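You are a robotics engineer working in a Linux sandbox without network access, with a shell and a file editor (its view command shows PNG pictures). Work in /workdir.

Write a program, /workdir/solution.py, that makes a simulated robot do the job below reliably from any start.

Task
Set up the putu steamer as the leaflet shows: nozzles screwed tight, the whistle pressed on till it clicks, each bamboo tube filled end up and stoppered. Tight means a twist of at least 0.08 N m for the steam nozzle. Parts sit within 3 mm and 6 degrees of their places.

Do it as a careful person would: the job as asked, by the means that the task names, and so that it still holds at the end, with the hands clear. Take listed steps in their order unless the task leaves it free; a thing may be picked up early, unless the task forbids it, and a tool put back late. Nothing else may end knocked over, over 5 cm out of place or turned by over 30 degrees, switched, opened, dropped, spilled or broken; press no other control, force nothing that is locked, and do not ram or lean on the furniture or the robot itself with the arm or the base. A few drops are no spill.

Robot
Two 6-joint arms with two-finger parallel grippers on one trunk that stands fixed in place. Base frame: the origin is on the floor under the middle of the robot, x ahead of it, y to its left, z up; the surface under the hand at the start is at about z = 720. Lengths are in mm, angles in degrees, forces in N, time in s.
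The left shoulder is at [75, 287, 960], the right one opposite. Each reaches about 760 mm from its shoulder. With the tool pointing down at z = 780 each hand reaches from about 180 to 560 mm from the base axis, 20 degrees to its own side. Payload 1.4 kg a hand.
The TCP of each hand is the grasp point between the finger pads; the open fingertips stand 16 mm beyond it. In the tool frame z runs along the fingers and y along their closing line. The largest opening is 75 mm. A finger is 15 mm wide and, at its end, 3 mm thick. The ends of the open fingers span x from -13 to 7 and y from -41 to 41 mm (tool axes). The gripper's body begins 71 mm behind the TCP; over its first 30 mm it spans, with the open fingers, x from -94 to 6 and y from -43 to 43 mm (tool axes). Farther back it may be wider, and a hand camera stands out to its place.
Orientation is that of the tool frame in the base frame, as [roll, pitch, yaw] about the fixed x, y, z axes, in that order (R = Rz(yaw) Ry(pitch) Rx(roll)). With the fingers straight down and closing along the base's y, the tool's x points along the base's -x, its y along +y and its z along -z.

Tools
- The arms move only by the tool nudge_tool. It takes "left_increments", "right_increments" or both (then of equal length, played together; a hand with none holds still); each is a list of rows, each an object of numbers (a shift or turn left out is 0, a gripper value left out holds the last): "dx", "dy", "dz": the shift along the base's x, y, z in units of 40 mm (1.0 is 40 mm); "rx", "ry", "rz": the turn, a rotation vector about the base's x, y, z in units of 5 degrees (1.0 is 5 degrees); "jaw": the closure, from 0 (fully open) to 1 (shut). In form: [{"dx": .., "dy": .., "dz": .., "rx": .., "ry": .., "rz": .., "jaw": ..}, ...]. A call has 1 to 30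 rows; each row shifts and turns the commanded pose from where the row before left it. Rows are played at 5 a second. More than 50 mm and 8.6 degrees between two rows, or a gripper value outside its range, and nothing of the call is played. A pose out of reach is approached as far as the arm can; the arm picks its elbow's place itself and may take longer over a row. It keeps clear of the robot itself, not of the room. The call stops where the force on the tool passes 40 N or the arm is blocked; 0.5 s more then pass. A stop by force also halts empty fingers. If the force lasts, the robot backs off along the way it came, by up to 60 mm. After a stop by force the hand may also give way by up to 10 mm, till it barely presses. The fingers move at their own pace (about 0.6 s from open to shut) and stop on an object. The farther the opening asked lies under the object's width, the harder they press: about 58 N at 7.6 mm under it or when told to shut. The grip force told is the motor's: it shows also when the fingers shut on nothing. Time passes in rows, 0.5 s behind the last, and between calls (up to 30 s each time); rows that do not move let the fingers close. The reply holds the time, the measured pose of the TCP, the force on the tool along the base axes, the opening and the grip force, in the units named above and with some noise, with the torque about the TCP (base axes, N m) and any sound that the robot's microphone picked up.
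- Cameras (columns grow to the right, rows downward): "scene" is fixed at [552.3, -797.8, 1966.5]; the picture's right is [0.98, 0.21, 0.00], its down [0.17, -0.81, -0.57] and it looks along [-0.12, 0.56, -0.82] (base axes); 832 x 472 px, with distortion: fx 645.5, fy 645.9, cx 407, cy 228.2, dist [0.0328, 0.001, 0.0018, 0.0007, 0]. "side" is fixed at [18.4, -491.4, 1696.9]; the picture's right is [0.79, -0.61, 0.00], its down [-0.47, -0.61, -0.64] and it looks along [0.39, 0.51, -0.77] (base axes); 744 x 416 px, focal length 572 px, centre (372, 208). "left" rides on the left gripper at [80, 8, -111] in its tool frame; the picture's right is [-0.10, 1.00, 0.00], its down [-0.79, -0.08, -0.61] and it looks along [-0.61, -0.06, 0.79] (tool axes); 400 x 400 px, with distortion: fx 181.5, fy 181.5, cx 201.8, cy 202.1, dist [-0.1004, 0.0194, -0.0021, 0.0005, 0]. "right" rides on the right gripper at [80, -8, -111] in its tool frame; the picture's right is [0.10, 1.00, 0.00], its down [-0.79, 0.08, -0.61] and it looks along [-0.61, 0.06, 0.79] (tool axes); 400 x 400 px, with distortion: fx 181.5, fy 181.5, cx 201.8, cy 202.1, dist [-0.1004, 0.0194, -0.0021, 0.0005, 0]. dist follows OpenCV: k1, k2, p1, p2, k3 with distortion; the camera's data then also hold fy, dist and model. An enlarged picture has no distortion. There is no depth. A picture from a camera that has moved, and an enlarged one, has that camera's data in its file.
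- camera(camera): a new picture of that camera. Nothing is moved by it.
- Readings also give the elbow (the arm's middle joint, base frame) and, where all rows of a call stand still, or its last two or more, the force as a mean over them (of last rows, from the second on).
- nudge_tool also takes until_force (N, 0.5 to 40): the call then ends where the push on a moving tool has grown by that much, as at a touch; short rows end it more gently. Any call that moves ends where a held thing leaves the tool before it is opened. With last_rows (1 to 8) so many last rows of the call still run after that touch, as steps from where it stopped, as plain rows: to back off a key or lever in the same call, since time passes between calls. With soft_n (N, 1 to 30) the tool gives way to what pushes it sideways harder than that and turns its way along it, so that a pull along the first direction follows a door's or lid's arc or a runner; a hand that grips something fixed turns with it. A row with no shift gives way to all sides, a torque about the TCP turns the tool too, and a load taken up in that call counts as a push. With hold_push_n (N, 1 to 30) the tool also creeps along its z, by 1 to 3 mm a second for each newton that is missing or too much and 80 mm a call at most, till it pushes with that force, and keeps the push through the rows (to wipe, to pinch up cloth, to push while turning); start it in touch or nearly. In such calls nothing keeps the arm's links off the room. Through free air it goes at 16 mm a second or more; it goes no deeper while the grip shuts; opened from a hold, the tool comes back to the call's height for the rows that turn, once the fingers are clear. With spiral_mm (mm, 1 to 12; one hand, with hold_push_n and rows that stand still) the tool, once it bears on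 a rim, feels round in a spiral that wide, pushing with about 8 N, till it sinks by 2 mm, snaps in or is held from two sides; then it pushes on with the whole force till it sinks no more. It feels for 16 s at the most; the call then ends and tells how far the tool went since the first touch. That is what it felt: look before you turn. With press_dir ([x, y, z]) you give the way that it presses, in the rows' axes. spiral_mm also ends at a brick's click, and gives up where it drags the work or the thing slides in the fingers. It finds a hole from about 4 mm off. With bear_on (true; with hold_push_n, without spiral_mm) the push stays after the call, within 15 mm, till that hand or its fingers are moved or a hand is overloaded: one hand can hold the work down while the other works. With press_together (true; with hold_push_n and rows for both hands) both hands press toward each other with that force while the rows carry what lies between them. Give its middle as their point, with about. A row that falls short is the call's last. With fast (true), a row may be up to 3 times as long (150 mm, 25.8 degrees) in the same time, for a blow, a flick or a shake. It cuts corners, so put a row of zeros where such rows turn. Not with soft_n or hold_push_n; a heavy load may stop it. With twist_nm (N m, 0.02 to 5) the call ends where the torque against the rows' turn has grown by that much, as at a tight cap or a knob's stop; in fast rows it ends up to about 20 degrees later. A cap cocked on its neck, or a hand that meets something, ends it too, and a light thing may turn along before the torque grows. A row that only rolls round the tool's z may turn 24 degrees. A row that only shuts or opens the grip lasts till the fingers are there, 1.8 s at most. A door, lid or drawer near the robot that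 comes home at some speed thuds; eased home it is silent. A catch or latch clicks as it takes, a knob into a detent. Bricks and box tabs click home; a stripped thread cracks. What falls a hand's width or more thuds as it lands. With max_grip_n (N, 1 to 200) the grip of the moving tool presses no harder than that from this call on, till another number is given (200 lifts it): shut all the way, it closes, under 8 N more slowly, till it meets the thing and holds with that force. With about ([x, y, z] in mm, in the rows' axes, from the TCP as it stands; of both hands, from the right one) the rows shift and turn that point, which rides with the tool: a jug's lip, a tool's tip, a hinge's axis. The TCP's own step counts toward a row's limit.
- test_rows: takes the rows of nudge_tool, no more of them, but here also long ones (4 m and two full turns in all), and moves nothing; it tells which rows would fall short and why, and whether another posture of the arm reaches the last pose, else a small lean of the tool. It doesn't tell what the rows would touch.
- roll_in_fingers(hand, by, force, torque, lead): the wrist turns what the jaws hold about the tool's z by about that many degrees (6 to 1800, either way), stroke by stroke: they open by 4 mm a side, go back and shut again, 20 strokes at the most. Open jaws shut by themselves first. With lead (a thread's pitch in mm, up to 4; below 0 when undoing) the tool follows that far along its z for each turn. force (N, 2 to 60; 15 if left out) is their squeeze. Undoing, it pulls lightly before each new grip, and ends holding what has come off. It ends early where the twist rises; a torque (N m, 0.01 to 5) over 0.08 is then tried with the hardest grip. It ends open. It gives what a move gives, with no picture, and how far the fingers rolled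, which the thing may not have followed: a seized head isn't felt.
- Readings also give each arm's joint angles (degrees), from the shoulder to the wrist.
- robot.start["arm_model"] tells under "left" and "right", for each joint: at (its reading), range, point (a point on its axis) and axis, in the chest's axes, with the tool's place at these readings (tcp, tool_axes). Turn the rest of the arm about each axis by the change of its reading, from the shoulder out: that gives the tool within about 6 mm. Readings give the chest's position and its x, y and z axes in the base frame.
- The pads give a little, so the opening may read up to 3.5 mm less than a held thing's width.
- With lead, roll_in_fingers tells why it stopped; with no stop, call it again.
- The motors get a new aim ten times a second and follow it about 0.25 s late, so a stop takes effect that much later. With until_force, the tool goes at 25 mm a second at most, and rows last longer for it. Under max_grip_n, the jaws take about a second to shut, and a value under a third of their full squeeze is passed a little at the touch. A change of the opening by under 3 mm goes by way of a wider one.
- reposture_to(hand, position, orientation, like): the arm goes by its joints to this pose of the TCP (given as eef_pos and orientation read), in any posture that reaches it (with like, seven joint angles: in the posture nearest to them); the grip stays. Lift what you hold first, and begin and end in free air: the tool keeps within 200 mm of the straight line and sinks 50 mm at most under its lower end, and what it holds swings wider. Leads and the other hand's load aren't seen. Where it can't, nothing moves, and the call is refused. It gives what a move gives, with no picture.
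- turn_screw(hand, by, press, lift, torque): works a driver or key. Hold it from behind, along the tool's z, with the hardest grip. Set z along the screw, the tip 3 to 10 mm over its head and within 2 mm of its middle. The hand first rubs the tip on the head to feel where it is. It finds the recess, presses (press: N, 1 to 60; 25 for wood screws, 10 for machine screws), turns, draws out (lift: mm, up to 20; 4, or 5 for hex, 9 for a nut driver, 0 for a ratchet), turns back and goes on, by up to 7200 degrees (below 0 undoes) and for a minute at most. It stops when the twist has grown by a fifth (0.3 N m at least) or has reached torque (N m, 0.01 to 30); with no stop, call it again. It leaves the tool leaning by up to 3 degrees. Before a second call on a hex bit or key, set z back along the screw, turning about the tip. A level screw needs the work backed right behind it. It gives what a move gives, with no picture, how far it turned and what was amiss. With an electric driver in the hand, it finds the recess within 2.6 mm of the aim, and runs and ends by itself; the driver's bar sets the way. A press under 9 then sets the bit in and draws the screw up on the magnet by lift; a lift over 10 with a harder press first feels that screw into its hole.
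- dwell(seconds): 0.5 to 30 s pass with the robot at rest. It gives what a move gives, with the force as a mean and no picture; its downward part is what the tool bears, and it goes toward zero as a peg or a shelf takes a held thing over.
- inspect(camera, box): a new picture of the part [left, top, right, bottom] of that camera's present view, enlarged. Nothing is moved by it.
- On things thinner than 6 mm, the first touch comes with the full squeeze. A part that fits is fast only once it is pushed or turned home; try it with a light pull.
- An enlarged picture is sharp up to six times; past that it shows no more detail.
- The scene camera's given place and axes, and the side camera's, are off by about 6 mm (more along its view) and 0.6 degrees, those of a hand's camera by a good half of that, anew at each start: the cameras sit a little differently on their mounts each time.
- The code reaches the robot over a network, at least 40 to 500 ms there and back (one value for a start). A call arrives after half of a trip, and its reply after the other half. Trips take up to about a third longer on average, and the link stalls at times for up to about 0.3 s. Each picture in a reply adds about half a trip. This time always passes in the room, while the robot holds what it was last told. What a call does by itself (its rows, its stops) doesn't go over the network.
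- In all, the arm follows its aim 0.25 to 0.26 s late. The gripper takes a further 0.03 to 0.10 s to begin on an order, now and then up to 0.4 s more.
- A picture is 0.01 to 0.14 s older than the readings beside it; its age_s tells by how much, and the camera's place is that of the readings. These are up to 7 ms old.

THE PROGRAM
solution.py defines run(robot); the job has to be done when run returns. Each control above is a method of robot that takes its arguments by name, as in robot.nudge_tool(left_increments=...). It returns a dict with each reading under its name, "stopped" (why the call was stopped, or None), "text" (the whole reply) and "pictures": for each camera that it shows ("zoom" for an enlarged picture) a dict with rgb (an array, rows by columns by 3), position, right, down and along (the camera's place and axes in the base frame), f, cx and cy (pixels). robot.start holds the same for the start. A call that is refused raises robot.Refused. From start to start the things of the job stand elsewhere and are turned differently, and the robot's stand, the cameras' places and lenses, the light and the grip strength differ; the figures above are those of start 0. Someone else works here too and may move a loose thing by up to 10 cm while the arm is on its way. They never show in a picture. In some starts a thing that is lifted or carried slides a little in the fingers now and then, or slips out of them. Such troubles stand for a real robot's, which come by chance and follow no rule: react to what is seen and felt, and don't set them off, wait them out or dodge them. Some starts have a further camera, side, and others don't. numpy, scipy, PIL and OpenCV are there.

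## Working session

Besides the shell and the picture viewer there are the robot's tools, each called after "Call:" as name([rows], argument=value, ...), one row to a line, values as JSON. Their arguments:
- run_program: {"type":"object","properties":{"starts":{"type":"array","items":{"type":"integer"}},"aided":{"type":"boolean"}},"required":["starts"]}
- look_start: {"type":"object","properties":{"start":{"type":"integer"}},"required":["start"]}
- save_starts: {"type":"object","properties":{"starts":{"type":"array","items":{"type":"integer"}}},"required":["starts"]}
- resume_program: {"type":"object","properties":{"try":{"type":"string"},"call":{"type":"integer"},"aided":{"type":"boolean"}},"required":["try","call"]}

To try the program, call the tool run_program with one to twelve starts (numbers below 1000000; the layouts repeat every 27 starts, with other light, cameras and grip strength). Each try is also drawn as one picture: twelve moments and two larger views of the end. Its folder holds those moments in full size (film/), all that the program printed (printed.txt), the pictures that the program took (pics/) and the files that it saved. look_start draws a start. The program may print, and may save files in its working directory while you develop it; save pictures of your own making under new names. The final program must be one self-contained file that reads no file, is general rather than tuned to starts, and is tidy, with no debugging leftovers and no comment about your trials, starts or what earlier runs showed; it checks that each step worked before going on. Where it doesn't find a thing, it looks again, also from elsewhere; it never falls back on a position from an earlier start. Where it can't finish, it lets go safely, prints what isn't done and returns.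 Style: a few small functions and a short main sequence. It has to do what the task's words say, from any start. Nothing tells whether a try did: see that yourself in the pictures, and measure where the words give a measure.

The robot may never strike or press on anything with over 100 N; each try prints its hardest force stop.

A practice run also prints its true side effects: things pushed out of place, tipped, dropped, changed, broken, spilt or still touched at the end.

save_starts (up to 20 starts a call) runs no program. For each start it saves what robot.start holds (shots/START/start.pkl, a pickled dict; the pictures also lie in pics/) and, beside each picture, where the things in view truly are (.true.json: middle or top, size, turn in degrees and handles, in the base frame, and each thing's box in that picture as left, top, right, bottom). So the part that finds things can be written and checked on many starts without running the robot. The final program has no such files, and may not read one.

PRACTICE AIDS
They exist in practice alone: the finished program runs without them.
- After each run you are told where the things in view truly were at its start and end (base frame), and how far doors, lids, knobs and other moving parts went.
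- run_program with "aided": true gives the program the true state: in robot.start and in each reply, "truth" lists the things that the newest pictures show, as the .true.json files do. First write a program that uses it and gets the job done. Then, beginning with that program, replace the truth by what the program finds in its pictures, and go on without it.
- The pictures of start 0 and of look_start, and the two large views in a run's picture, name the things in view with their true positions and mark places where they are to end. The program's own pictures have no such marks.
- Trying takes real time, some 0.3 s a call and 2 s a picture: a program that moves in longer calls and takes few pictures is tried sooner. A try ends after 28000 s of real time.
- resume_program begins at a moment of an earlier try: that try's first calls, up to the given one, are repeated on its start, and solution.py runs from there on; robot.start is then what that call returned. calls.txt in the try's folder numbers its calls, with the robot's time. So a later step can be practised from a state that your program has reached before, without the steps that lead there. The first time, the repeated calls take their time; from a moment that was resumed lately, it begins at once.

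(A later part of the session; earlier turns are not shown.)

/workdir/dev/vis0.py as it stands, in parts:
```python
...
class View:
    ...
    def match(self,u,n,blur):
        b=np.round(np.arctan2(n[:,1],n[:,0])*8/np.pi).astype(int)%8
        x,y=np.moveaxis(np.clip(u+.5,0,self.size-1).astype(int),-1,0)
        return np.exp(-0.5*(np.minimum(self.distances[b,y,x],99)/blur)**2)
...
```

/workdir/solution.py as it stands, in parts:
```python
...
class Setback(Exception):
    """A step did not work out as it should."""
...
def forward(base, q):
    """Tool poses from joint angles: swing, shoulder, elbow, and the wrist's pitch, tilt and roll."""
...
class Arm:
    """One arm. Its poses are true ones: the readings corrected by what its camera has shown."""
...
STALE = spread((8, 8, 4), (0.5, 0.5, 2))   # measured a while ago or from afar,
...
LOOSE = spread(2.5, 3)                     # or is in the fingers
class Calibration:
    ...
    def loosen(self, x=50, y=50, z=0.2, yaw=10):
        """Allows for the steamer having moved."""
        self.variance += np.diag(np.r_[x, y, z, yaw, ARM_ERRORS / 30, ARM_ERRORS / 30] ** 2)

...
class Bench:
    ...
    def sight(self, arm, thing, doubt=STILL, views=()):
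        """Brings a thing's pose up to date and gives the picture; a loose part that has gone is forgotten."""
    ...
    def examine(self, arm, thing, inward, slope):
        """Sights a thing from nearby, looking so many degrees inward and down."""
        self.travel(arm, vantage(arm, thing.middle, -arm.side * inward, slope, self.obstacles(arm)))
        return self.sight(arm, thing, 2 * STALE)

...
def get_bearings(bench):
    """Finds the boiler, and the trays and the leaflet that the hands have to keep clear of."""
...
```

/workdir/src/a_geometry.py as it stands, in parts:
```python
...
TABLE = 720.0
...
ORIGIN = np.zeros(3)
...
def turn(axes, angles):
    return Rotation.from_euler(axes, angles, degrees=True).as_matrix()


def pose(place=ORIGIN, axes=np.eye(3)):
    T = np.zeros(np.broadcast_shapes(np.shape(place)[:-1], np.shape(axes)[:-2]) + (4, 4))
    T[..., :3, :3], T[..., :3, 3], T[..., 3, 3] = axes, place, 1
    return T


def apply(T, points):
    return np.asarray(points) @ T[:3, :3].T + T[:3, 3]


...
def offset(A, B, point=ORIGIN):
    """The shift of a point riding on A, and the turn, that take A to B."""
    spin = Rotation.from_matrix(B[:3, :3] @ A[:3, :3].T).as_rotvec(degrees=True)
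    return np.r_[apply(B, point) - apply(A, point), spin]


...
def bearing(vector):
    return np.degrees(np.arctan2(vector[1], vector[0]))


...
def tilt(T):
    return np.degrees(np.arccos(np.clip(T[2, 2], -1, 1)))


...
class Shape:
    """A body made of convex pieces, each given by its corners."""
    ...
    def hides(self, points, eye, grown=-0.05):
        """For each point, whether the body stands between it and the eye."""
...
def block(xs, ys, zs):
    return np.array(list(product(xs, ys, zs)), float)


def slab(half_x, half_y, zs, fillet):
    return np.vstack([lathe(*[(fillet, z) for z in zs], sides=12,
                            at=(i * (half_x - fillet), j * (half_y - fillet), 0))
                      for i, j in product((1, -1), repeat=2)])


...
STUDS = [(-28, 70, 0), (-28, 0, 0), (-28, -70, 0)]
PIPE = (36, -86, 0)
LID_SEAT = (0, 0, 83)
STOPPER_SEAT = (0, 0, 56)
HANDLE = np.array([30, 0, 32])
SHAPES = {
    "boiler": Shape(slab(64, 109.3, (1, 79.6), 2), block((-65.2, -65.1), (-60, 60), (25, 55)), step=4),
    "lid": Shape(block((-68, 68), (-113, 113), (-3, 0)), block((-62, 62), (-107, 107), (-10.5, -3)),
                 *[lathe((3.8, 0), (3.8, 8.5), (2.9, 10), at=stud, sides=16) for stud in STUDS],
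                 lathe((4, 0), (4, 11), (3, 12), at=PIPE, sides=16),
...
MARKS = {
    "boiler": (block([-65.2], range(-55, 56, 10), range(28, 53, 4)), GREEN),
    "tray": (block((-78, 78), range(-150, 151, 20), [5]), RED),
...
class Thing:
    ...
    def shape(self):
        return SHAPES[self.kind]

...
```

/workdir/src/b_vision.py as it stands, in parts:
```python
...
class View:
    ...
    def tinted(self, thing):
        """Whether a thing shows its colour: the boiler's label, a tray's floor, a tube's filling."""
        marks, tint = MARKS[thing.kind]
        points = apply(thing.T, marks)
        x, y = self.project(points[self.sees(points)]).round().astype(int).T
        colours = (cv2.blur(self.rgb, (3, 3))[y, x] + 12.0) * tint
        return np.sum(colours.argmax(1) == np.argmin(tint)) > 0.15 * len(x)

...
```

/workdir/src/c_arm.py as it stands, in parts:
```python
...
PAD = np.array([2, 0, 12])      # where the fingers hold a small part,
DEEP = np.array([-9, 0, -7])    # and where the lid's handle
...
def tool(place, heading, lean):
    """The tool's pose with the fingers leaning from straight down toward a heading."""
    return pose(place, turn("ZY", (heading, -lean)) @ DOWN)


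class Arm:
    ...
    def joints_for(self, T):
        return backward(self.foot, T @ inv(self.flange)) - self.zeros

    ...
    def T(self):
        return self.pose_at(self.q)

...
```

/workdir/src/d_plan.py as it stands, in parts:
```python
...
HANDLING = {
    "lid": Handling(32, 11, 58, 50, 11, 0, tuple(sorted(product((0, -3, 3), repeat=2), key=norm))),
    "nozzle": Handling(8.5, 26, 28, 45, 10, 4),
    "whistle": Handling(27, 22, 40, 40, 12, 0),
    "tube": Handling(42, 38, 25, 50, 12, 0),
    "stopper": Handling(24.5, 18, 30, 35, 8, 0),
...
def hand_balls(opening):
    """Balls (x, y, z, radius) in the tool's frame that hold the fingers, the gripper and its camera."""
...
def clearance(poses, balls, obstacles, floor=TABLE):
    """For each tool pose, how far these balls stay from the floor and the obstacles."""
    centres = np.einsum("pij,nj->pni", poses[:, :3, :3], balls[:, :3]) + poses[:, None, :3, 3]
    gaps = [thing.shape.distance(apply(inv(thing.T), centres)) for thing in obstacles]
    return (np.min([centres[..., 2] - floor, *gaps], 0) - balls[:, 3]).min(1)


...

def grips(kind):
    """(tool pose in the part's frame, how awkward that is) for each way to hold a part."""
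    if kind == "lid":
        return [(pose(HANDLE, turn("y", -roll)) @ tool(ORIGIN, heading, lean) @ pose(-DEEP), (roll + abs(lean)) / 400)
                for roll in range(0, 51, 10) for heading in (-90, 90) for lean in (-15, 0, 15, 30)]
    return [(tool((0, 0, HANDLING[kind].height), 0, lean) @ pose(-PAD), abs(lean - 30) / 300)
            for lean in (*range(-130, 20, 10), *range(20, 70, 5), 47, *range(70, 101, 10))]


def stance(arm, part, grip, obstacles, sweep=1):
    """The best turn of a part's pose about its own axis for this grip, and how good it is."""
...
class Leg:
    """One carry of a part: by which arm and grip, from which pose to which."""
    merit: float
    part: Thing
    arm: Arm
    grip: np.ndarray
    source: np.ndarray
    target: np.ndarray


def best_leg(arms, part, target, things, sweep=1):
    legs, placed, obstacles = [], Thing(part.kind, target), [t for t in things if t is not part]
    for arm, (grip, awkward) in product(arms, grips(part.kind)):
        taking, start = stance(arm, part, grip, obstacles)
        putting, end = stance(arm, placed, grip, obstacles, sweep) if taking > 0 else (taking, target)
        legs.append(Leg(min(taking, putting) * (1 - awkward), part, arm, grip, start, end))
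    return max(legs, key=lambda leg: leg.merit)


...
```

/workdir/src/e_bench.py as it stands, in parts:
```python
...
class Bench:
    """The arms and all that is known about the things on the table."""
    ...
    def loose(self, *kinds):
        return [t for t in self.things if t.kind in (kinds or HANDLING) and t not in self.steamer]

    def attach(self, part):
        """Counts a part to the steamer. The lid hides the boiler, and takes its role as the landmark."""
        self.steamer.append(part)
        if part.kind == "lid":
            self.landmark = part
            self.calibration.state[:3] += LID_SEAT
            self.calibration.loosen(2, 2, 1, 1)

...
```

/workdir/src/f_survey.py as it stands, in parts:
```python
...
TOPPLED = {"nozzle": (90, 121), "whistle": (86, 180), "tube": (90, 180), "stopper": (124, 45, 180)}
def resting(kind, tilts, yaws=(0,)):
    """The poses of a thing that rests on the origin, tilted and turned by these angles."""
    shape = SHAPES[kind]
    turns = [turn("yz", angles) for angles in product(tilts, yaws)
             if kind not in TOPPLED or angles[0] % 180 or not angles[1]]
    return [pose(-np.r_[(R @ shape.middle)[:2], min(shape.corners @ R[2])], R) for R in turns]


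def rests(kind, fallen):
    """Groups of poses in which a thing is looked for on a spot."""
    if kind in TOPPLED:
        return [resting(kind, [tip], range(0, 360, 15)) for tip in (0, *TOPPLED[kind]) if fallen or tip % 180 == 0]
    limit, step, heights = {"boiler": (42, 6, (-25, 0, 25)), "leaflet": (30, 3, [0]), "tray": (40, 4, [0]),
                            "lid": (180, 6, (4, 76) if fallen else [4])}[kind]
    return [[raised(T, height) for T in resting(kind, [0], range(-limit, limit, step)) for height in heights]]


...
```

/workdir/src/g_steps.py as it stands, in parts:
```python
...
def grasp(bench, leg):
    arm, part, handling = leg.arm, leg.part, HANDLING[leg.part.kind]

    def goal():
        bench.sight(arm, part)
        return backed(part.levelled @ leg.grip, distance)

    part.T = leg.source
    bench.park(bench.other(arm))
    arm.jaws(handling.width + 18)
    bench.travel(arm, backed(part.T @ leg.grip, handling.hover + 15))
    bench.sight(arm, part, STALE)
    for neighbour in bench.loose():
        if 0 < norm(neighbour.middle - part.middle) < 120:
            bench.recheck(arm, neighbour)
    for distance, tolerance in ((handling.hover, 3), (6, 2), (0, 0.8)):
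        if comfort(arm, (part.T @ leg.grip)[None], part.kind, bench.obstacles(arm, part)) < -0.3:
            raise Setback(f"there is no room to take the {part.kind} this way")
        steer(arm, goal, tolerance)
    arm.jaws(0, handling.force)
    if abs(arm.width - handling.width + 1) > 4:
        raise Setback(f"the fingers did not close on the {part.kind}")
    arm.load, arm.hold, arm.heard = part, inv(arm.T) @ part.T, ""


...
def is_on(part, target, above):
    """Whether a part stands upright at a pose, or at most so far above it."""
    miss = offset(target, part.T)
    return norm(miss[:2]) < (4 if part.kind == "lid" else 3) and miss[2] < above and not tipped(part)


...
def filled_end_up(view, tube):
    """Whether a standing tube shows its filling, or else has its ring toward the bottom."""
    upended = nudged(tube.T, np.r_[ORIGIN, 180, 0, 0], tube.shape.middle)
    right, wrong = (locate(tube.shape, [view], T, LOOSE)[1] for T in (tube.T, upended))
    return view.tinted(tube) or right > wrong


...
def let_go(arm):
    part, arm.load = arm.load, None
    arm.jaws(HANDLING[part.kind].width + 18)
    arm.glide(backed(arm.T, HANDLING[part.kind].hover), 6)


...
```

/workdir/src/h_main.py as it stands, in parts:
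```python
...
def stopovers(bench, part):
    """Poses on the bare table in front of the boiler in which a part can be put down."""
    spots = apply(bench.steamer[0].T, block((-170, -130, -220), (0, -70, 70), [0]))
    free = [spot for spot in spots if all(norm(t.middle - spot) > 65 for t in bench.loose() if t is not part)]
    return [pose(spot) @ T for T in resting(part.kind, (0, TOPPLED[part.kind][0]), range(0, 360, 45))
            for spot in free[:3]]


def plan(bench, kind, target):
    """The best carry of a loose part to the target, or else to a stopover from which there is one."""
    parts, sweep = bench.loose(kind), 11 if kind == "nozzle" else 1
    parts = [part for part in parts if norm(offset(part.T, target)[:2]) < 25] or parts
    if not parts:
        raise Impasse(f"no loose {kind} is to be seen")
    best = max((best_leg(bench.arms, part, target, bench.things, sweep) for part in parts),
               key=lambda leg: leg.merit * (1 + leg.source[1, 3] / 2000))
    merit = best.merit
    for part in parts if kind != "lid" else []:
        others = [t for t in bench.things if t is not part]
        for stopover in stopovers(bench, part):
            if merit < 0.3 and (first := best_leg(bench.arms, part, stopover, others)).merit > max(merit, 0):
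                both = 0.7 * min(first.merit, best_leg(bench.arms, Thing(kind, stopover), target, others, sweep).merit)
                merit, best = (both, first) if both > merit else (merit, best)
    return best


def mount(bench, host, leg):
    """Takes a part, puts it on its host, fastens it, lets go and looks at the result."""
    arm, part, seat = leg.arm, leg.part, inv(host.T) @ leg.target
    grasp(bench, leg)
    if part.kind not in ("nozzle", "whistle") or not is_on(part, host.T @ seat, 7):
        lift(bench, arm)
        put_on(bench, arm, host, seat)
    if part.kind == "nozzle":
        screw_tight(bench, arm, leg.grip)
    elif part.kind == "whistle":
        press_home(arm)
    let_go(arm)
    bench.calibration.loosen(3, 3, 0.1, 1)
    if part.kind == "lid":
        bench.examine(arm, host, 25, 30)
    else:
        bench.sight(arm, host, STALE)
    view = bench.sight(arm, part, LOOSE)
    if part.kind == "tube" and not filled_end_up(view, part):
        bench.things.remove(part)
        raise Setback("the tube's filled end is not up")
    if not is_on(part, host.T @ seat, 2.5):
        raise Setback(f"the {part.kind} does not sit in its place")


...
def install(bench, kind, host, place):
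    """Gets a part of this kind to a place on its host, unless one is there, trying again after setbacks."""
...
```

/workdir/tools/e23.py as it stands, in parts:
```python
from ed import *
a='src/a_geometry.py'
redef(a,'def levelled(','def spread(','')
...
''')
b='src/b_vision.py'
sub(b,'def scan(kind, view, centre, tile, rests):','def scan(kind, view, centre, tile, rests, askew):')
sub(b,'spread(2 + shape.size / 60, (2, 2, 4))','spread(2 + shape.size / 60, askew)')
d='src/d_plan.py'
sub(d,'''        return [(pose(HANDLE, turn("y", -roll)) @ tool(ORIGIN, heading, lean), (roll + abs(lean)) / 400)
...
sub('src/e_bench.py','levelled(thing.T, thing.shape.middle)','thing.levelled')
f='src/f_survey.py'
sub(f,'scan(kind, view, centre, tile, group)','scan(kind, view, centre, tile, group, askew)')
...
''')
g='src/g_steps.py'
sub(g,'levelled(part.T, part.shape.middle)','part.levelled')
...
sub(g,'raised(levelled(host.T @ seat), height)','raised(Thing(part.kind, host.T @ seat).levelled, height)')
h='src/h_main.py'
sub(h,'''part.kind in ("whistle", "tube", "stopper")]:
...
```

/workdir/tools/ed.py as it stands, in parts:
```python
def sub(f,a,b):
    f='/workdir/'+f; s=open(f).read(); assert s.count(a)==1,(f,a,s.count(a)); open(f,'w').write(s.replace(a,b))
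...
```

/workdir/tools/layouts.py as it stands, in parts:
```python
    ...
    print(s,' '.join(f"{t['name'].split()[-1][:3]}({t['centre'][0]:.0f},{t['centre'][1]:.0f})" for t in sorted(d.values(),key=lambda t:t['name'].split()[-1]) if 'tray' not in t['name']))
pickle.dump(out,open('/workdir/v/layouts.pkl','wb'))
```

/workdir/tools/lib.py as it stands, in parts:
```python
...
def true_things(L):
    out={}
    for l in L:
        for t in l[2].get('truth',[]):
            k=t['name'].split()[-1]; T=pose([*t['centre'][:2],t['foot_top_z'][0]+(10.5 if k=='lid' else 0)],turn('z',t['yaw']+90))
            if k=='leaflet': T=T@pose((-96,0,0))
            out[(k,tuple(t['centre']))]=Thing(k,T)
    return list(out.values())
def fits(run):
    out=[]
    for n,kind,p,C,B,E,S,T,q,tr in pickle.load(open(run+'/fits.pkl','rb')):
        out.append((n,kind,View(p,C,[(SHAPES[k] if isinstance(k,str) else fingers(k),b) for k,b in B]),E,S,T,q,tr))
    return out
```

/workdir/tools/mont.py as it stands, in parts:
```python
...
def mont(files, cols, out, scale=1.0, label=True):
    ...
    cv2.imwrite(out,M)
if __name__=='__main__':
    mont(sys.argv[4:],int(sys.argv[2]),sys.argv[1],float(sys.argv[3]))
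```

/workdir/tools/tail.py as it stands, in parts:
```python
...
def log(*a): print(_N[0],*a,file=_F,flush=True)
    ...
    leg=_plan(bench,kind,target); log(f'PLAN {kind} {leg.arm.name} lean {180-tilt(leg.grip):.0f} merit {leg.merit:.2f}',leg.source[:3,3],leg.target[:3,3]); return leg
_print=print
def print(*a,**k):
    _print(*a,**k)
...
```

View /workdir/v/a.png

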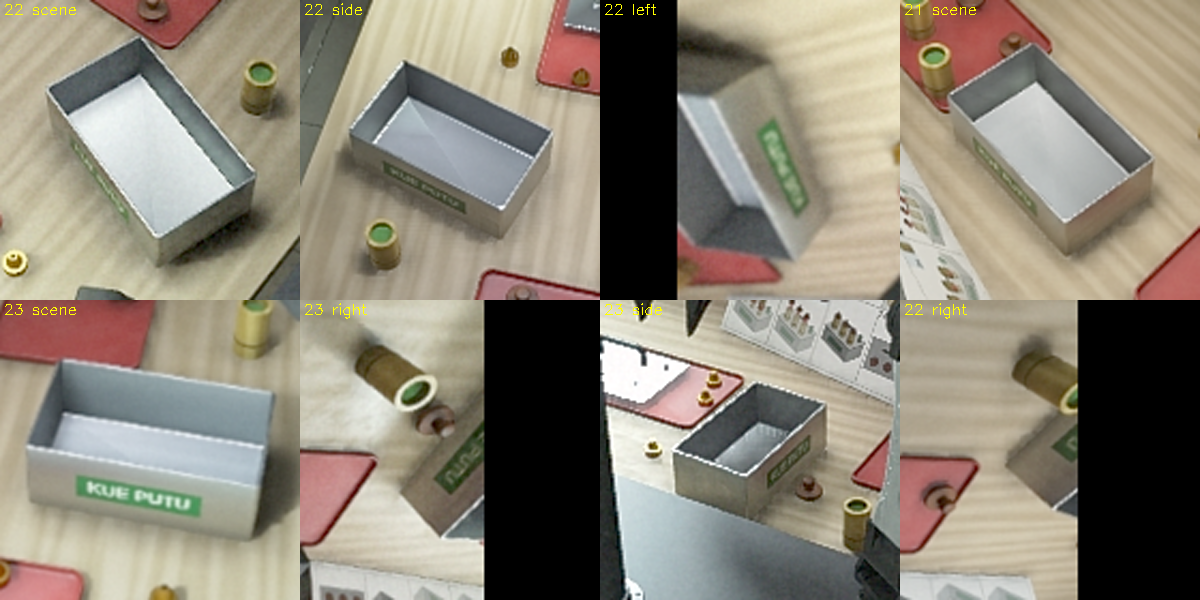

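```bash
cd /workdir; python3 - <<'E'
import glob,json,os,numpy as np,pickle
fs=sorted(glob.glob('runs/023_start21/pics/*_zoom.json'),key=lambda f:int(os.path.basename(f).split('_')[0]))
calls=[l.split() for l in open('runs/023_start21/calls.txt') if 'inspect' in l]
print(len(fs),len(calls))
last=None
for f,c in zip(fs,calls):
    j=json.load(open(f)); p=np.array(j['position'])
    if float(c[1])>1480 and float(c[1])<1900 and (last is None or np.linalg.norm(p-last)>1): print(os.path.basename(f)[:-10],c[0],c[1],p.round().astype(int),np.round(j['along'],2),end=' | ')
    last=p
s=pickle.load(open('shots/25/start.pkl','rb'))
print(); m=s['arm_model']['left']; print(m if not isinstance(m,dict) else {k:(v if k!='joints' else [x['range'] for x in v]) for k,v in m.items()})
E
```

```text
792 792
868 805 1490.0 [ 538 -553  816] [ 0.99 -0.11  0.08] | 871 808 1494.3 [ 526 -553  803] [ 0.99 -0.12  0.08] | 875 811 1499.0 [ 525 -553  771] [ 0.99 -0.11  0.08] | 878 814 1503.0 [ 525 -554  761] [ 0.99 -0.11  0.1 ] | 882 818 1509.5 [ 526 -554  782] [ 0.99 -0.1   0.1 ] | 884 820 1516.0 [ 467 -154  888] [0.9  0.42 0.12] | 888 824 1520.3 [ 474 -152  876] [0.9  0.41 0.14] | 891 827 1524.9 [ 471 -155  850] [0.9  0.41 0.13] | 894 830 1529.2 [ 469 -154  855] [0.91 0.4  0.13] | 897 833 1533.2 [ 469 -153  854] [0.91 0.4  0.12] | 900 836 1537.5 [ 469 -151  854] [0.91 0.4  0.13] | 903 839 1541.6 [ 467 -150  854] [0.92 0.38 0.13] | 906 842 1548.8 [ 468 -148  838] [0.92 0.38 0.13] | 910 846 1554.8 [ 467 -149  876] [0.92 0.37 0.13] | 915 851 1563.2 [380 -94 987] [ 0.83  0.46 -0.32] | 917 853 1566.7 [ 442 -146 1002] [ 0.55  0.73 -0.41] | 919 855 1571.3 [358  51 972] [ 0.94 -0.16 -0.29] | 921 857 1575.3 [ 358 -103  947] [ 0.86  0.47 -0.17] | 925 860 1582.5 [ 209 -337 1082] [ 0.83  0.07 -0.55] | 934 869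 1594.4 [ 506 -195  938] [ 0.7   0.7  -0.18] | 937 872 1598.7 [ 505 -194  920] [ 0.69  0.7  -0.18] | 940 875 1603.6 [ 506 -191  887] [ 0.69  0.7  -0.18] | 943 878 1607.5 [ 506 -192  880] [ 0.69  0.7  -0.18] | 947 882 1614.1 [ 504 -195  898] [ 0.69  0.7  -0.21] | 949 884 1617.5 [ 477 -156  920] [ 0.89  0.42 -0.18] | 961 896 1640.1 [393 -80 983] [ 0.81  0.47 -0.34] | 965 900 1648.2 [ 206 -340 1084] [ 0.83  0.05 -0.56] | 968 903 1654.2 [ 460 -189 1003] [ 0.34  0.85 -0.41] | 970 905 1659.4 [331  41 980] [ 0.94 -0.16 -0.3 ] | 972 907 1663.8 [ 360 -163  955] [ 0.72  0.68 -0.16] | 975 909 1668.8 [ 207 -343 1084] [ 0.84  0.07 -0.54] | 985 919 1681.1 [ 501 -196  945] [ 0.69  0.7  -0.17] | 988 922 1685.5 [ 506 -192  929] [ 0.69  0.71 -0.17] | 990 924 1688.7 [ 502 -192  924] [ 0.68  0.71 -0.18] | 993 927 1693.3 [ 505 -191  898] [ 0.68  0.71 -0.17] | 995 929 1696.5 [ 502 -192  893] [ 0.69  0.71 -0.17] | 998 932 1700.5 [ 502 -193  885] [ 0.68  0.71 -0.16] | 1000 934 1703.9 [ 504 -193  887] [ 0.69  0.71 -0.16] | 1002 936 1707.1 [ 502 -195  883] [ 0.69  0.71 -0.16] | 1004 938 1710.5 [ 504 -195  888] [ 0.69  0.71 -0.16] | 1006 940 1713.8 [ 503 -195  886] [ 0.69  0.71 -0.16] | 1010 944 1720.3 [ 500 -198  905] [ 0.68  0.71 -0.19] | 1012 946 1723.5 [ 483 -170  929] [ 0.83  0.53 -0.19] | 1020 954 1745.2 [ 357 -106  987] [ 0.82  0.47 -0.32] | 1022 956 1748.6 [ 420 -155 1011] [ 0.56  0.73 -0.4 ] | 1025 958 1753.2 [336  45 978] [ 0.94 -0.15 -0.29] | 1027 960 1757.6 [ 370 -157  955] [ 0.73  0.67 -0.15] | 1030 963 1764.3 [ 206 -339 1085] [ 0.84  0.08 -0.54] | 1039 972 1775.9 [ 509 -190  941] [ 0.69  0.71 -0.12] | 1042 975 1780.3 [ 508 -190  920] [ 0.69  0.71 -0.12] | 1045 978 1785.1 [ 511 -188  886] [ 0.69  0.71 -0.12] | 1048 981 1789.0 [ 508 -184  886] [ 0.69  0.71 -0.15] | 1050 983 1792.2 [ 508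 -185  883] [ 0.69  0.71 -0.15] | 1052 985 1795.7 [ 510 -185  884] [ 0.69  0.71 -0.15] | 1054 987 1799.1 [ 508 -186  884] [ 0.69  0.71 -0.15] | 1056 989 1802.5 [ 511 -188  886] [ 0.69  0.71 -0.15] | 1058 991 1805.7 [ 510 -187  886] [ 0.69  0.71 -0.15] | 1063 996 1815.0 [ 505 -190  902] [ 0.69  0.7  -0.18] | 1065 998 1818.1 [ 490 -163  932] [ 0.83  0.52 -0.18] | 1074 1007 1840.8 [365 -99 992] [ 0.82  0.48 -0.32] | 1076 1009 1844.2 [ 443 -155 1011] [ 0.56  0.73 -0.4 ] | 1079 1011 1848.8 [359  55 975] [ 0.95 -0.16 -0.28] | 1081 1013 1852.9 [ 362 -100  950] [ 0.87  0.47 -0.16] | 1084 1016 1860.1 [ 208 -342 1086] [ 0.83  0.06 -0.55] | 1093 1025 1871.7 [ 508 -190  936] [ 0.71  0.69 -0.1 ] | 1096 1028 1876.0 [ 512 -191  917] [ 0.71  0.69 -0.11] | 1099 1031 1880.8 [ 513 -192  890] [ 0.7   0.7  -0.15] | 1102 1034 1884.7 [ 513 -190  883] [ 0.7   0.7  -0.15] | 
{'at': [31.04, 15.86, 0.0, 92.15, 71.81, 89.69, 30.77], 'range': [[-148.0, 173.0], [-88.0, 118.0], [0.0, 0.0], [2.0, 175.0], [-88.0, 88.0], [2.0, 178.0], [-118.0, 118.0]], 'point': [[60.0, 300.0, -40.9], [77.1, 289.7, 0.0], [77.1, 289.7, 0.0], [138.9, 252.5, 253.9], [354.5, 122.7, 235.2], [388.5, 102.3, 161.4], [354.7, 122.4, 125.9]], 'axis': [[0.0, 0.0, -1.0], [0.5157, 0.8568, 0.0], [0.0, 0.0, 0.0], [0.5157, 0.8568, 0.0], [0.5157, 0.8568, 0.0], [0.8568, -0.5157, 0.0031], [0.0001, 0.0063, 1.0]], 'slides': [False, False, False, False, False, False, False], 'tcp': [310.7, 121.8, -5.1], 'tool_axes': [[-1.0, 0.0048, 0.0001], [0.0048, 1.0, -0.0063], [-0.0001, -0.0063, -1.0]]}
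```

```bash
cd /workdir; cat > tools/pics.py <<'E'
import sys,glob,os,cv2,numpy as np
sys.path.insert(0,'/workdir/tools')
from mont import mont
d=glob.glob(f'/workdir/runs/{sys.argv[1]}')[0]; out=[]
for n in sys.argv[2:]:
    im=cv2.imread(f'{d}/pics/{int(n):03d}_zoom.png'); im=np.uint8(255*(cv2.resize(im,(320,320),interpolation=cv2.INTER_AREA)/255.)**.7); cv2.putText(im,n,(3,14),0,.5,(0,255,255)); out.append(im)
mont(out,4,'/workdir/v/a.png')
E
python3 tools/pics.py '023*21' 903 906 907 910 911 947 949 950
```

```text
(no output)
```

View /workdir/v/a.png

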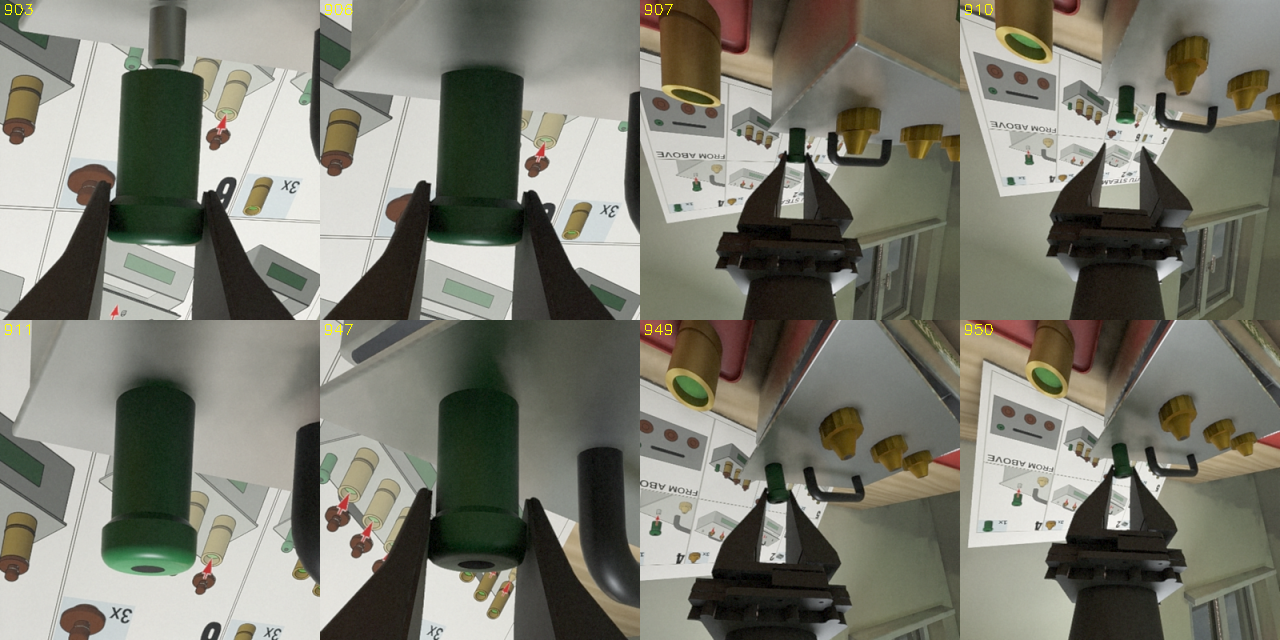

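```bash
cd /workdir; python3 - <<'E'
import sys,glob,os; sys.path.insert(0,'tools')
from mont import mont
fs=sorted(glob.glob('runs/023_start25/pics/*_zoom.png'),key=lambda f:int(os.path.basename(f).split('_')[0]))
mont([f'shots/25/pics/000_{c}.png' for c in('scene','side')],2,'v/a.png',0.8)
E
python3 - <<'E'
import glob,re,numpy as np,collections
D=collections.defaultdict(list)
for f in glob.glob('/workdir/runs/0[12][0-9]_*/log.txt'):
    if int(f.split('/')[-2][:3])<19: continue
    for l in open(f):
        m=re.match(r'\d+ AFTER (\w+) \[(.*?)\] \[(.*?)\]',l)
        if m: D[m[1]].append([*map(float,m[2].split()),*map(float,m[3].split())])
for k,v in D.items():
    v=np.array(v); lat=np.hypot(v[:,0],v[:,1]); print(k,len(v),'lat',np.percentile(lat,[50,90,100]).round(1),'z',np.percentile(v[:,2],[0,10,50,90,100]).round(1),'tilt',np.percentile(np.hypot(v[:,3],v[:,4]),[50,90,100]).round(1))
E
```

```text
lid 14 lat [1.2 2.4 2.6] z [-1.9 -1.3 -0.7 -0.3  0.2] tilt [0.6 1.  1.3]
nozzle 38 lat [0.9 1.7 2.4] z [-0.4  0.2  0.4  0.8  1. ] tilt [0.6 1.  1.2]
whistle 12 lat [0.7 1.5 1.8] z [-0.7 -0.2  0.1  0.8  1.7] tilt [0.9 1.5 1.6]
tube 35 lat [1.  1.8 4.1] z [-0.4 -0.1  0.5  1.4  2. ] tilt [0.2 0.5 0.6]
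stopper 34 lat [0.7 1.1 1.4] z [-1.5 -0.9  0.1  0.6  1.2] tilt [0.3 0.5 0.7]
```

View /workdir/v/a.png

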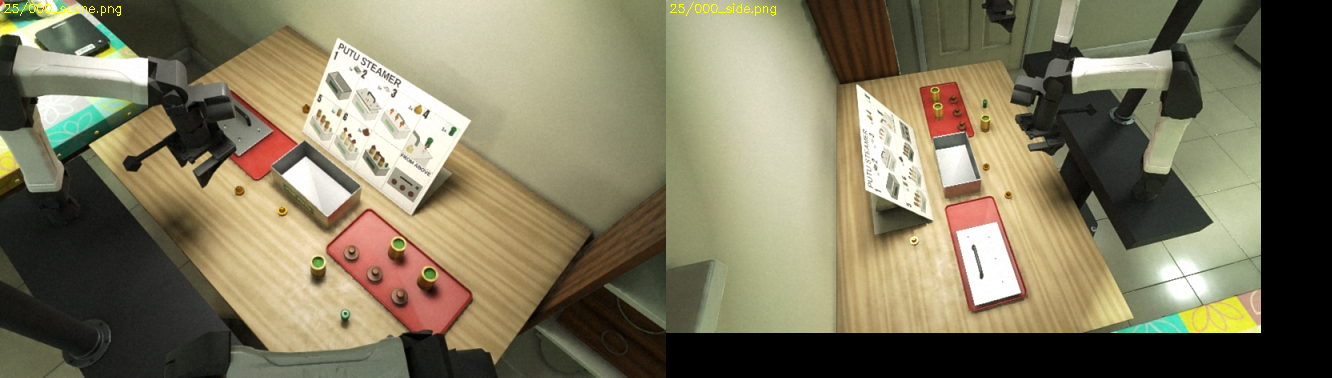

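```bash
cd /workdir/tools; python3 - <<'E'
from ed import *
sub('src/a_geometry.py','''    "boiler": Shape(slab(64, 109.3, (1, 79.6), 2), block((-65.2, -65.1), (-60, 60), (25, 55)), step=4),
''','''    "boiler": Shape(slab(64, 109.3, (1, 79.6), 2),
                    *[block((65.1 * side, 65.2 * side), (-60, 60), (25, 55)) for side in (1, -1)], step=4),
''')
sub('src/a_geometry.py','block([-65.2], range','block((-65.3, 65.3), range')
sub('src/b_vision.py','''        points = apply(thing.T, marks)
''','''        points = apply(thing.T, marks[~thing.shape.hides(marks, apply(inv(thing.T), self.T[:3, 3]))])
''')
sub('src/f_survey.py','"boiler": (42, 6,','"boiler": (90, 6,')
sub('src/d_plan.py','''def grips(kind):
    """(tool pose in the part's frame, how awkward that is) for each way to hold a part."""
    if kind == "lid":
        return [(pose(HANDLE, turn("y", -roll)) @ tool(ORIGIN, heading, lean) @ pose(-DEEP), (roll + abs(lean)) / 400)
                for roll in range(0, 51, 10) for heading in (-90, 90) for lean in (-15, 0, 15, 30)]
    return [(tool((0, 0, HANDLING[kind].height), 0, lean) @ pose(-PAD), abs(lean - 30) / 300)
            for lean in (*range(-130, 20, 10), *range(20, 70, 5), 47, *range(70, 101, 10))]
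''','''def grips(kind, makeshift):
    """(tool pose in the part's frame, width there, how awkward that is) for each way to hold a part."""
    height, width = HANDLING[kind].height, HANDLING[kind].width
    if kind == "lid":
        return [(pose(HANDLE, turn("y", -roll)) @ tool(ORIGIN, heading, lean) @ pose(-DEEP),
                 width, (abs(roll) + abs(lean)) / 400)
                for roll in range(-50, 51, 10) for heading in (-90, 90) for lean in (-15, 0, 15, 30)]
    ways = [(tool((0, 0, height), 0, lean) @ pose(-PAD), width, abs(lean - 30) / 300)
            for lean in (*range(-130, 20, 10), *range(20, 70, 5), 47, *range(70, 101, 10))]
    if kind == "nozzle" and makeshift:    # by its spout, with the camera rolled aside, the hand reaches farther
        ways += [(tool(SPOUT, 0, lean) @ pose(axes=turn("z", roll)) @ pose(-PAD), 14, 0.3 + abs(roll) / 100)
                 for lean, roll in ((50, 0), (55, 24), (55, -24), (59, 35), (59, -35))]
    return ways
''')
sub('src/a_geometry.py','HANDLE = np.array([30, 0, 32])\n','HANDLE = np.array([30, 0, 32])\nSPOUT = (0, 0, 20)\n')
sub('src/d_plan.py','''    grip: np.ndarray
''','''    grip: np.ndarray
    width: float
''')
sub('src/d_plan.py','''def best_leg(arms, part, target, things, sweep=1):''','''def best_leg(arms, part, target, things, sweep=1, makeshift=False):''')
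sub('src/d_plan.py','''for arm, (grip, awkward) in product(arms, grips(part.kind)):''','''for arm, (grip, width, awkward) in product(arms, grips(part.kind, makeshift)):''')
sub('src/d_plan.py','part, arm, grip, start, end))','part, arm, grip, width, start, end))')
sub('src/g_steps.py','abs(arm.width - handling.width + 1) > 4','abs(arm.width - leg.width + 1) > 4')
E
grep -n "comfort\|\.width + 18" ../src/*.py
```

```text
../src/d_plan.py:54:def comfort(arm, poses, kind, obstacles):
../src/d_plan.py:57:    balls = np.vstack([hand_balls(handling.width + 18), hand_balls(handling.width + 3)[:2]])
../src/d_plan.py:91:    room = comfort(arm, poses, part.kind, obstacles)
../src/g_steps.py:27:    arm.jaws(handling.width + 18)
../src/g_steps.py:34:        if comfort(arm, (part.T @ leg.grip)[None], part.kind, bench.obstacles(arm, part)) < -0.3:
../src/g_steps.py:110:    arm.jaws(HANDLING[part.kind].width + 18)
../src/g_steps.py:125:    free = comfort(arm, poses, "nozzle", bench.obstacles(arm, nozzle)) > 0.3
```

```bash
cd /workdir/tools; python3 - <<'E'
from ed import *
sub('src/a_geometry.py','SPOUT = (0, 0, 20)','SPOUT = (0, 0, 21.5)')
sub('src/d_plan.py','pose(-PAD), 14, 0.3','pose(-PAD), 15, 0.3')
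sub('src/h_main.py','''    """Poses on the bare table in front of the boiler in which a part can be put down."""
    spots = apply(bench.steamer[0].T, block((-170, -130, -220), (0, -70, 70), [0]))
    free = [spot for spot in spots if all(norm(t.middle - spot) > 65 for t in bench.loose() if t is not part)]
    return [pose(spot) @ T for T in resting(part.kind, (0, TOPPLED[part.kind][0]), range(0, 360, 45))
            for spot in free[:3]]
''','''    """Poses on free spots between the arms in which a part can be put down."""
    spots = pose(block(range(320, 601, 70), range(-140, 141, 70), [TABLE]))
    room = clearance(spots, np.array([[0, 0, 10, 0]]), [t for t in bench.things if t is not part], floor=0)
    best = np.argsort(norm(spots[:, :2, 3] - (380, 0), axis=1) / 10 - np.minimum(room, 70))[:3]
    return [spot @ T for T in resting(part.kind, (0, TOPPLED[part.kind][0]), range(0, 360, 45))
            for spot in spots[best]]
''')
E
cat > t14.py <<'E'
from lib import *
L=pickle.load(open('/workdir/v/layouts.pkl','rb'))
class R: start=pickle.load(open('/workdir/shots/1/start.pkl','rb'))
def setup(n,flip=0):
    b=Bench(R); b.things+=true_things([(0,0,{'truth':L[n]})])
    bo=[t for t in b.things if t.kind=='boiler'][0]; b.landmark=bo; b.steamer=[bo]
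    if bo.T[0,0]<0: flip+=180
    bo.T=bo.T@pose(axes=turn('z',flip))
    if not b.loose('leaflet'): b.things.append(Thing('leaflet',pose(bo.T[:3,3]+({22:310,23:270}.get(n,130),-25,0))))
    if sum(t.kind=='tray' and t.T[1,3]>0 for t in b.things)==0:
        lid=b.loose('lid')[0]; T=lid.T@pose((0,-45,0)); T[2,3]=720; b.things.append(Thing('tray',T))
    return b,bo
def go(b,kind,host,place,out):
    for _ in range(3):
        target=host.T@pose(place); leg=plan(b,kind,target); out.append(f"{kind[:2]}{leg.arm.name[0]}{180-tilt(leg.grip):.0f}:{leg.merit:.2f}".replace(':0.',':')+(f"@{leg.source[0,3]:.0f},{leg.source[1,3]:.0f}" if leg.merit<.3 else ''))
        leg.part.T=leg.target
        if norm(offset(leg.target,target)[:3])<1: b.attach(leg.part); return leg.part
        out[-1]+=f'(stop{leg.target[0,3]:.0f},{leg.target[1,3]:.0f})'
def whole(b,bo):
    out=[]
    lid=go(b,'lid',bo,LID_SEAT,out)
    for s in STUDS: go(b,'nozzle',lid,s,out)
    go(b,'whistle',lid,PIPE,out)
    for t in [go(b,'tube',lid,s,out) for s in STUDS]: go(b,'stopper',t,STOPPER_SEAT,out)
    return out
if __name__=='__main__':
  for a in sys.argv[1:]:
    b,bo=setup(int(a.strip('f')),180*('f' in a)); t0=time.time(); out=whole(b,bo)
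    print(a,f'yaw{bearing(bo.T[:3,0]):.0f} {time.time()-t0:.0f}s',*out,flush=True)
E
nproc; export OMP_NUM_THREADS=1; echo 22 22f 23 23f 25 21 14 5 | xargs -n1 -P4 python3 t14.py
```

```text
2
22f yaw-107 11s lil10:88 nol30:93 nol40:85 nol25:85 whr35:87 tur30:95 tur30:92 tur35:84 str30:95 str30:92 str35:85
22 yaw73 11s lil18:80 nol25:76 nol30:84 nol35:61 whr30:96 tur30:88 tur30:93 tur30:96 str30:88 str30:94 str30:97
23f yaw-92 12s lil20:88 nol30:98 nol30:97 nol30:92 whr40:83 tur40:88 tur30:86 tur47:80 str45:87 str35:86 str47:80
23 yaw88 13s lil10:75 nol25:91 nol30:95 nol30:92 whr45:88 tur35:84 tur30:90 tur35:92 str35:84 str30:90 str35:92
21 yaw2 10s lil42:76 nol40:93 nor40:86 nor40:60 whr55:90 tur40:92 tur35:96 tur30:99 str45:91 str35:96 str30:99
5 yaw-5 9s lil52:74 nol47:88 nol45:50 nor45:87 whr45:93 tur55:88 tur45:93 tur35:96 str55:88 str45:93 str40:95
14 yaw7 11s lil20:80 nol25:93 nol25:95 nol30:97 whr55:74 tul30:98 tul30:95 tul47:86 stl30:97 stl30:94 str50:83
25 yaw0 13s lil50:76 nol35:95 nor40:90 nol80:-0.10@755,232 whr35:92 tur40:92 tur35:96 tur30:98 str45:91 str35:96 str30:98
```

```bash
cd /workdir/tools; python3 - <<'E'
from ed import *
sub('src/d_plan.py','''                 width, (abs(roll) + abs(lean)) / 400)
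                for roll in range(-50, 51, 10)''','''                 width, (roll + abs(lean)) / 400)
                for roll in range(0, 51, 10)''')
sub('src/h_main.py','''    for part in parts if kind != "lid" else []:
        others = [t for t in bench.things if t is not part]
        for stopover in stopovers(bench, part):
            if merit < 0.3 and (first := best_leg(bench.arms, part, stopover, others)).merit > max(merit, 0):
                both = 0.7 * min(first.merit, best_leg(bench.arms, Thing(kind, stopover), target, others, sweep).merit)
                merit, best = (both, first) if both > merit else (merit, best)
    return best
''','''    for part, stopover in [(part, T) for part in parts if kind != "lid" for T in stopovers(bench, part)]:
        if merit > 0.3:
            break
        others = [t for t in bench.things if t is not part]
        first = best_leg(bench.arms, part, stopover, others, makeshift=True)
        if first.merit > max(merit, 0):
            both = 0.7 * min(first.merit, best_leg(bench.arms, Thing(kind, stopover), target, others, sweep).merit)
            merit, best = (both, first) if both > merit else (merit, best)
    return best
''')
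E
export OMP_NUM_THREADS=1; echo 22 23f 23 25 | xargs -n1 -P2 python3 t14.py; cat > t27.py <<'E'
from t14 import *
b,bo=setup(25); lid=b.loose('lid')[0]; lid.T=bo.T@pose(LID_SEAT)
n=max(b.loose('nozzle'),key=lambda t:t.T[0,3]); arm=b.arms[0]; ob=[t for t in b.things if t is not n]
for g,w,a in grips('nozzle',True)[-5:]:
    out=[]
    for dx in(-10,0,10,20):
        m,T=stance(arm,Thing('nozzle',pose((dx,0,0))@n.T),g,ob); out.append(round(m,2))
        if dx==0: info=arm.joints_for((T@g)[None])[0].round(),clearance((T@g)[None],hand_balls(44),ob),(T@g@arm.mount)[:3,3], np.degrees(np.arcsin((T@g)[2,1]))
    print(out,*info)
E
python3 t27.py
```

```text
22 yaw73 5s lil18:80 nol25:76 nol30:84 nol35:61 whr30:96 tur30:88 tur30:93 tur30:96 str30:88 str30:94 str30:97
23f yaw-92 5s lil20:88 nol30:98 nol30:97 nol30:92 whr40:83 tur40:88 tur30:86 tur47:80 str45:87 str35:86 str47:80
23 yaw88 5s lil10:75 nol25:91 nol30:95 nol30:92 whr45:88 tur35:84 tur30:90 tur35:92 str35:84 str30:90 str35:92
25 yaw0 10s lil50:76 nol35:95 nor40:90 nol55:29@755,232(stop390,0) nor30:93 whr35:92 tur40:92 tur35:96 tur30:98 str45:91 str35:96 str30:98
[np.float64(-0.05), np.float64(-0.26), np.float64(-0.26), np.float64(-0.26)] [   3.   79.   35.   85.  -47. -117.] [15.36] [799.71 369.66 760.14] 0.0
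[np.float64(0.63), np.float64(0.55), np.float64(-0.14), np.float64(-0.26)] [ -8.  80.  44.   1.   2. -23.] [3.19] [618.96 282.93 755.56] 19.461851137602828
[np.float64(0.88), np.float64(0.63), np.float64(-0.16), np.float64(-0.26)] [-6. 79. 46.  1.  9. 30.] [4.84] [614.25 194.51 750.53] -19.461851137602828
[np.float64(0.52), np.float64(0.02), np.float64(0.14), np.float64(-0.0)] [ -8.  77.  53. -10.   3. -33.] [-1.85] [623.86 294.96 753.2 ] 29.44915263407948
[np.float64(0.65), np.float64(0.65), np.float64(0.16), np.float64(-0.01)] [ -1.  80.  48.  -6. -12.  28.] [3.99] [609.13 230.8  745.78] -29.44915263407948
```

```bash
cd /workdir/tools; python3 - <<'E'
from ed import *
sub('src/h_main.py','''    let_go(arm)
    bench.calibration.loosen(3, 3, 0.1, 1)
    if part.kind == "lid":
        bench.examine(arm, host, 25, 30)
    else:
        bench.sight(arm, host, STALE)
    view = bench.sight(arm, part, LOOSE)
    if part.kind == "tube" and not filled_end_up(view, part):
        bench.things.remove(part)
        raise Setback("the tube's filled end is not up")
    if not is_on(part, host.T @ seat, 2.5):
        raise Setback(f"the {part.kind} does not sit in its place")
''','''    let_go(arm)
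    check_seat(bench, arm, part, host, seat)
''')
s=open('/workdir/src/g_steps.py').read()
s=s.rstrip('\n')+'''


def check_seat(bench, arm, part, host, seat):
    """Makes sure that a part sits in its place, looking from where the hand is and, in doubt, from elsewhere."""
    bench.calibration.loosen(3, 3, 0.1, 1)
    for inward in (25, 50) if part.kind == "lid" else (None, 25, 50):
        try:
            bench.sight(arm, host, STALE) if inward is None else bench.examine(arm, host, inward, 30)
        except Setback:
            continue
        view = bench.sight(arm, part, LOOSE)
        if part.kind == "tube" and not filled_end_up(view, part):
            bench.things.remove(part)
            raise Setback("the tube's filled end is not up")
        if is_on(part, host.T @ seat, 2.5):
            return
    raise Setback(f"the {part.kind} does not sit in its place")


'''
s=s.replace('''        try:
            bench.sight(arm, host, STALE) if inward is None else bench.examine(arm, host, inward, 30)
        except Setback:
            continue
''','''        try:
            if inward:
                bench.examine(arm, host, inward, 30)
            else:
                bench.sight(arm, host, STALE)
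        except Setback:
            continue
''').replace('(4 if part.kind == "lid" else 3)','(4 if part.kind == "lid" else 7)').replace('''    """Whether a part stands upright at a pose, or at most so far above it."""
''','''    """Whether a part stands upright at most so far above its seat; it gets that low only where it fits."""
''')
open('/workdir/src/g_steps.py','w').write(s)
s=open('/workdir/tools/tail.py').read()
s=s.replace("_print=print\n","""_is_on=is_on
def is_on(part,target,above):
    r=_is_on(part,target,above)
    if above<3: log('AFTER',part.kind,offset(target,part.T),r)
    return r
_swing=swing
def swing(arm,axis,angle,*a,**k):
    h=bearing(arm.T[:3,1]); r=_swing(arm,axis,angle,*a,**k)
    if k: log('STROKE',round(angle),round((bearing(arm.T[:3,1])-h+180)%360-180),bool(r))
    return r
_glide=Arm.glide
def _g(s,goal,pace=12.,**k):
    if pace==3: log('MISSED',s.load.kind)
    return _glide(s,goal,pace,**k)
Arm.glide=_g
_print=print
""")
open('/workdir/tools/tail.py','w').write(s)
E
cat > x7.py <<'E'

def experiment(robot):
    bench=Bench(robot); get_bearings(bench); arm=bench.arms[0]
    for e in (40,36,32,28,24,20):
        T=forward(arm.base,np.array([20,70,e,10,0,0.])); d=offset(arm.reading,T)/np.repeat((40,5),3)
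        r=robot.test_rows(left_increments=[dict(zip(("dx","dy","dz","rx","ry","rz"),(d/10).tolist()))]*10); log('TEST',e,r['text'][:300].replace('\n',' '))
    lid=install(bench,'lid',bench.steamer[0],LID_SEAT)
    global plan
    p0=plan
    def plan(bench,kind,target):
        if not hasattr(bench,'skip'): bench.skip=sorted(bench.loose('nozzle'),key=lambda t:t.T[0,3])[:2]
        l0=bench.loose; bench.loose=lambda *k:[t for t in l0(*k) if t not in bench.skip]
        try: return p0(bench,kind,target)
        finally: del bench.loose
    install(bench,'nozzle',lid,STUDS[0])
E
cd ..; tools/build.sh | tail -1 | cut -c1-300; cat src/*.py tools/tail.py tools/x7.py > solution.py
```

```text
['452 PRINT Trying again: the nozzle does not sit in its place.', '465 PRINT Stopping: a nozzle could not be put on.', '465 PRINT Not put on: nozzle, nozzle, nozzle, whistle, tube, tube, tube, stopper, stopper, stopper', '465 END cpu 12.515918724']
```

Call:
run_program(starts=[25], aided=true)

```text
start 25: the program ran to its end; ended at 488 s after 368 calls; force stops 0; side effects: none; picture: runs/026_start25/film.png
truly, at the start (base frame, mm): putu boiler middle [566.0, -6.0, 760.0], turned -90.0 degrees; boiler lid middle [551.0, 348.0, 750.0], turned -89.0 degrees; bamboo tube middle [406.0, -178.0, 752.0], turned 143.0 degrees; wooden stopper middle [497.0, -206.0, 740.0], turned -90.0 degrees; bamboo tube middle [577.0, -284.0, 756.0], turned -90.0 degrees; wooden stopper middle [497.0, -284.0, 740.0], turned -90.0 degrees; bamboo tube middle [570.0, -383.0, 756.0], turned -45.0 degrees; wooden stopper middle [497.0, -362.0, 740.0], turned -90.0 degrees; steam nozzle middle [414.0, 144.0, 733.0], turned 130.0 degrees; steam nozzle middle [755.0, 232.0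, 733.0], turned 145.0 degrees; steam nozzle middle [455.0, 11.0, 733.0], turned -155.0 degrees; steam whistle middle [371.0, -303.0, 738.0], turned -129.0 degrees; red putu tray middle [552.0, 303.0, 726.0], turned -89.0 degrees; red bamboo tray middle [543.0, -316.0, 726.0], turned -90.0 degrees
truly, at the end (base frame, mm): putu boiler middle [566.0, -6.0, 760.0], turned -90.0 degrees; boiler lid middle [567.0, -6.0, 818.0], turned -90.0 degrees; bamboo tube middle [406.0, -178.0, 752.0], turned 143.0 degrees; wooden stopper middle [497.0, -206.0, 740.0], turned -90.0 degrees; bamboo tube middle [577.0, -284.0, 756.0], turned -90.0 degrees; wooden stopper middle [497.0, -284.0, 740.0], turned -90.0 degrees; bamboo tube middle [570.0, -383.0, 756.0], turned -45.0 degrees; wooden stopper middle [497.0, -362.0, 740.0], turned -90.0 degrees; steam nozzle middle [414.0, 144.0, 733.0], turned 130.0 degrees; steam nozzle middle [784.0, 245.0, 733.0], turned 146.0 degrees; steam nozzle middle [455.0, 11.0, 733.0], turned -155.0 degrees; steam whistle middle [371.0, -303.0, 738.0], turned -129.0 degrees; red putu tray middle [552.0, 303.0, 726.0], turned -89.0 degrees; steamer leaflet middle [784.0, -32.0, 853.0], turned -89.0 degrees; red bamboo tray middle [543.0, -316.0, 726.0], turned -90.0 degrees
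Trying again: the nozzle is not where it was.
Trying again: the fingers did not close on the nozzle.
The nozzle seems out of reach; looking closer.
The nozzle seems out of reach; looking closer.
The nozzle seems out of reach; looking closer.
The nozzle seems out of reach; looking closer.
The nozzle seems out of reach; looking closer.
```

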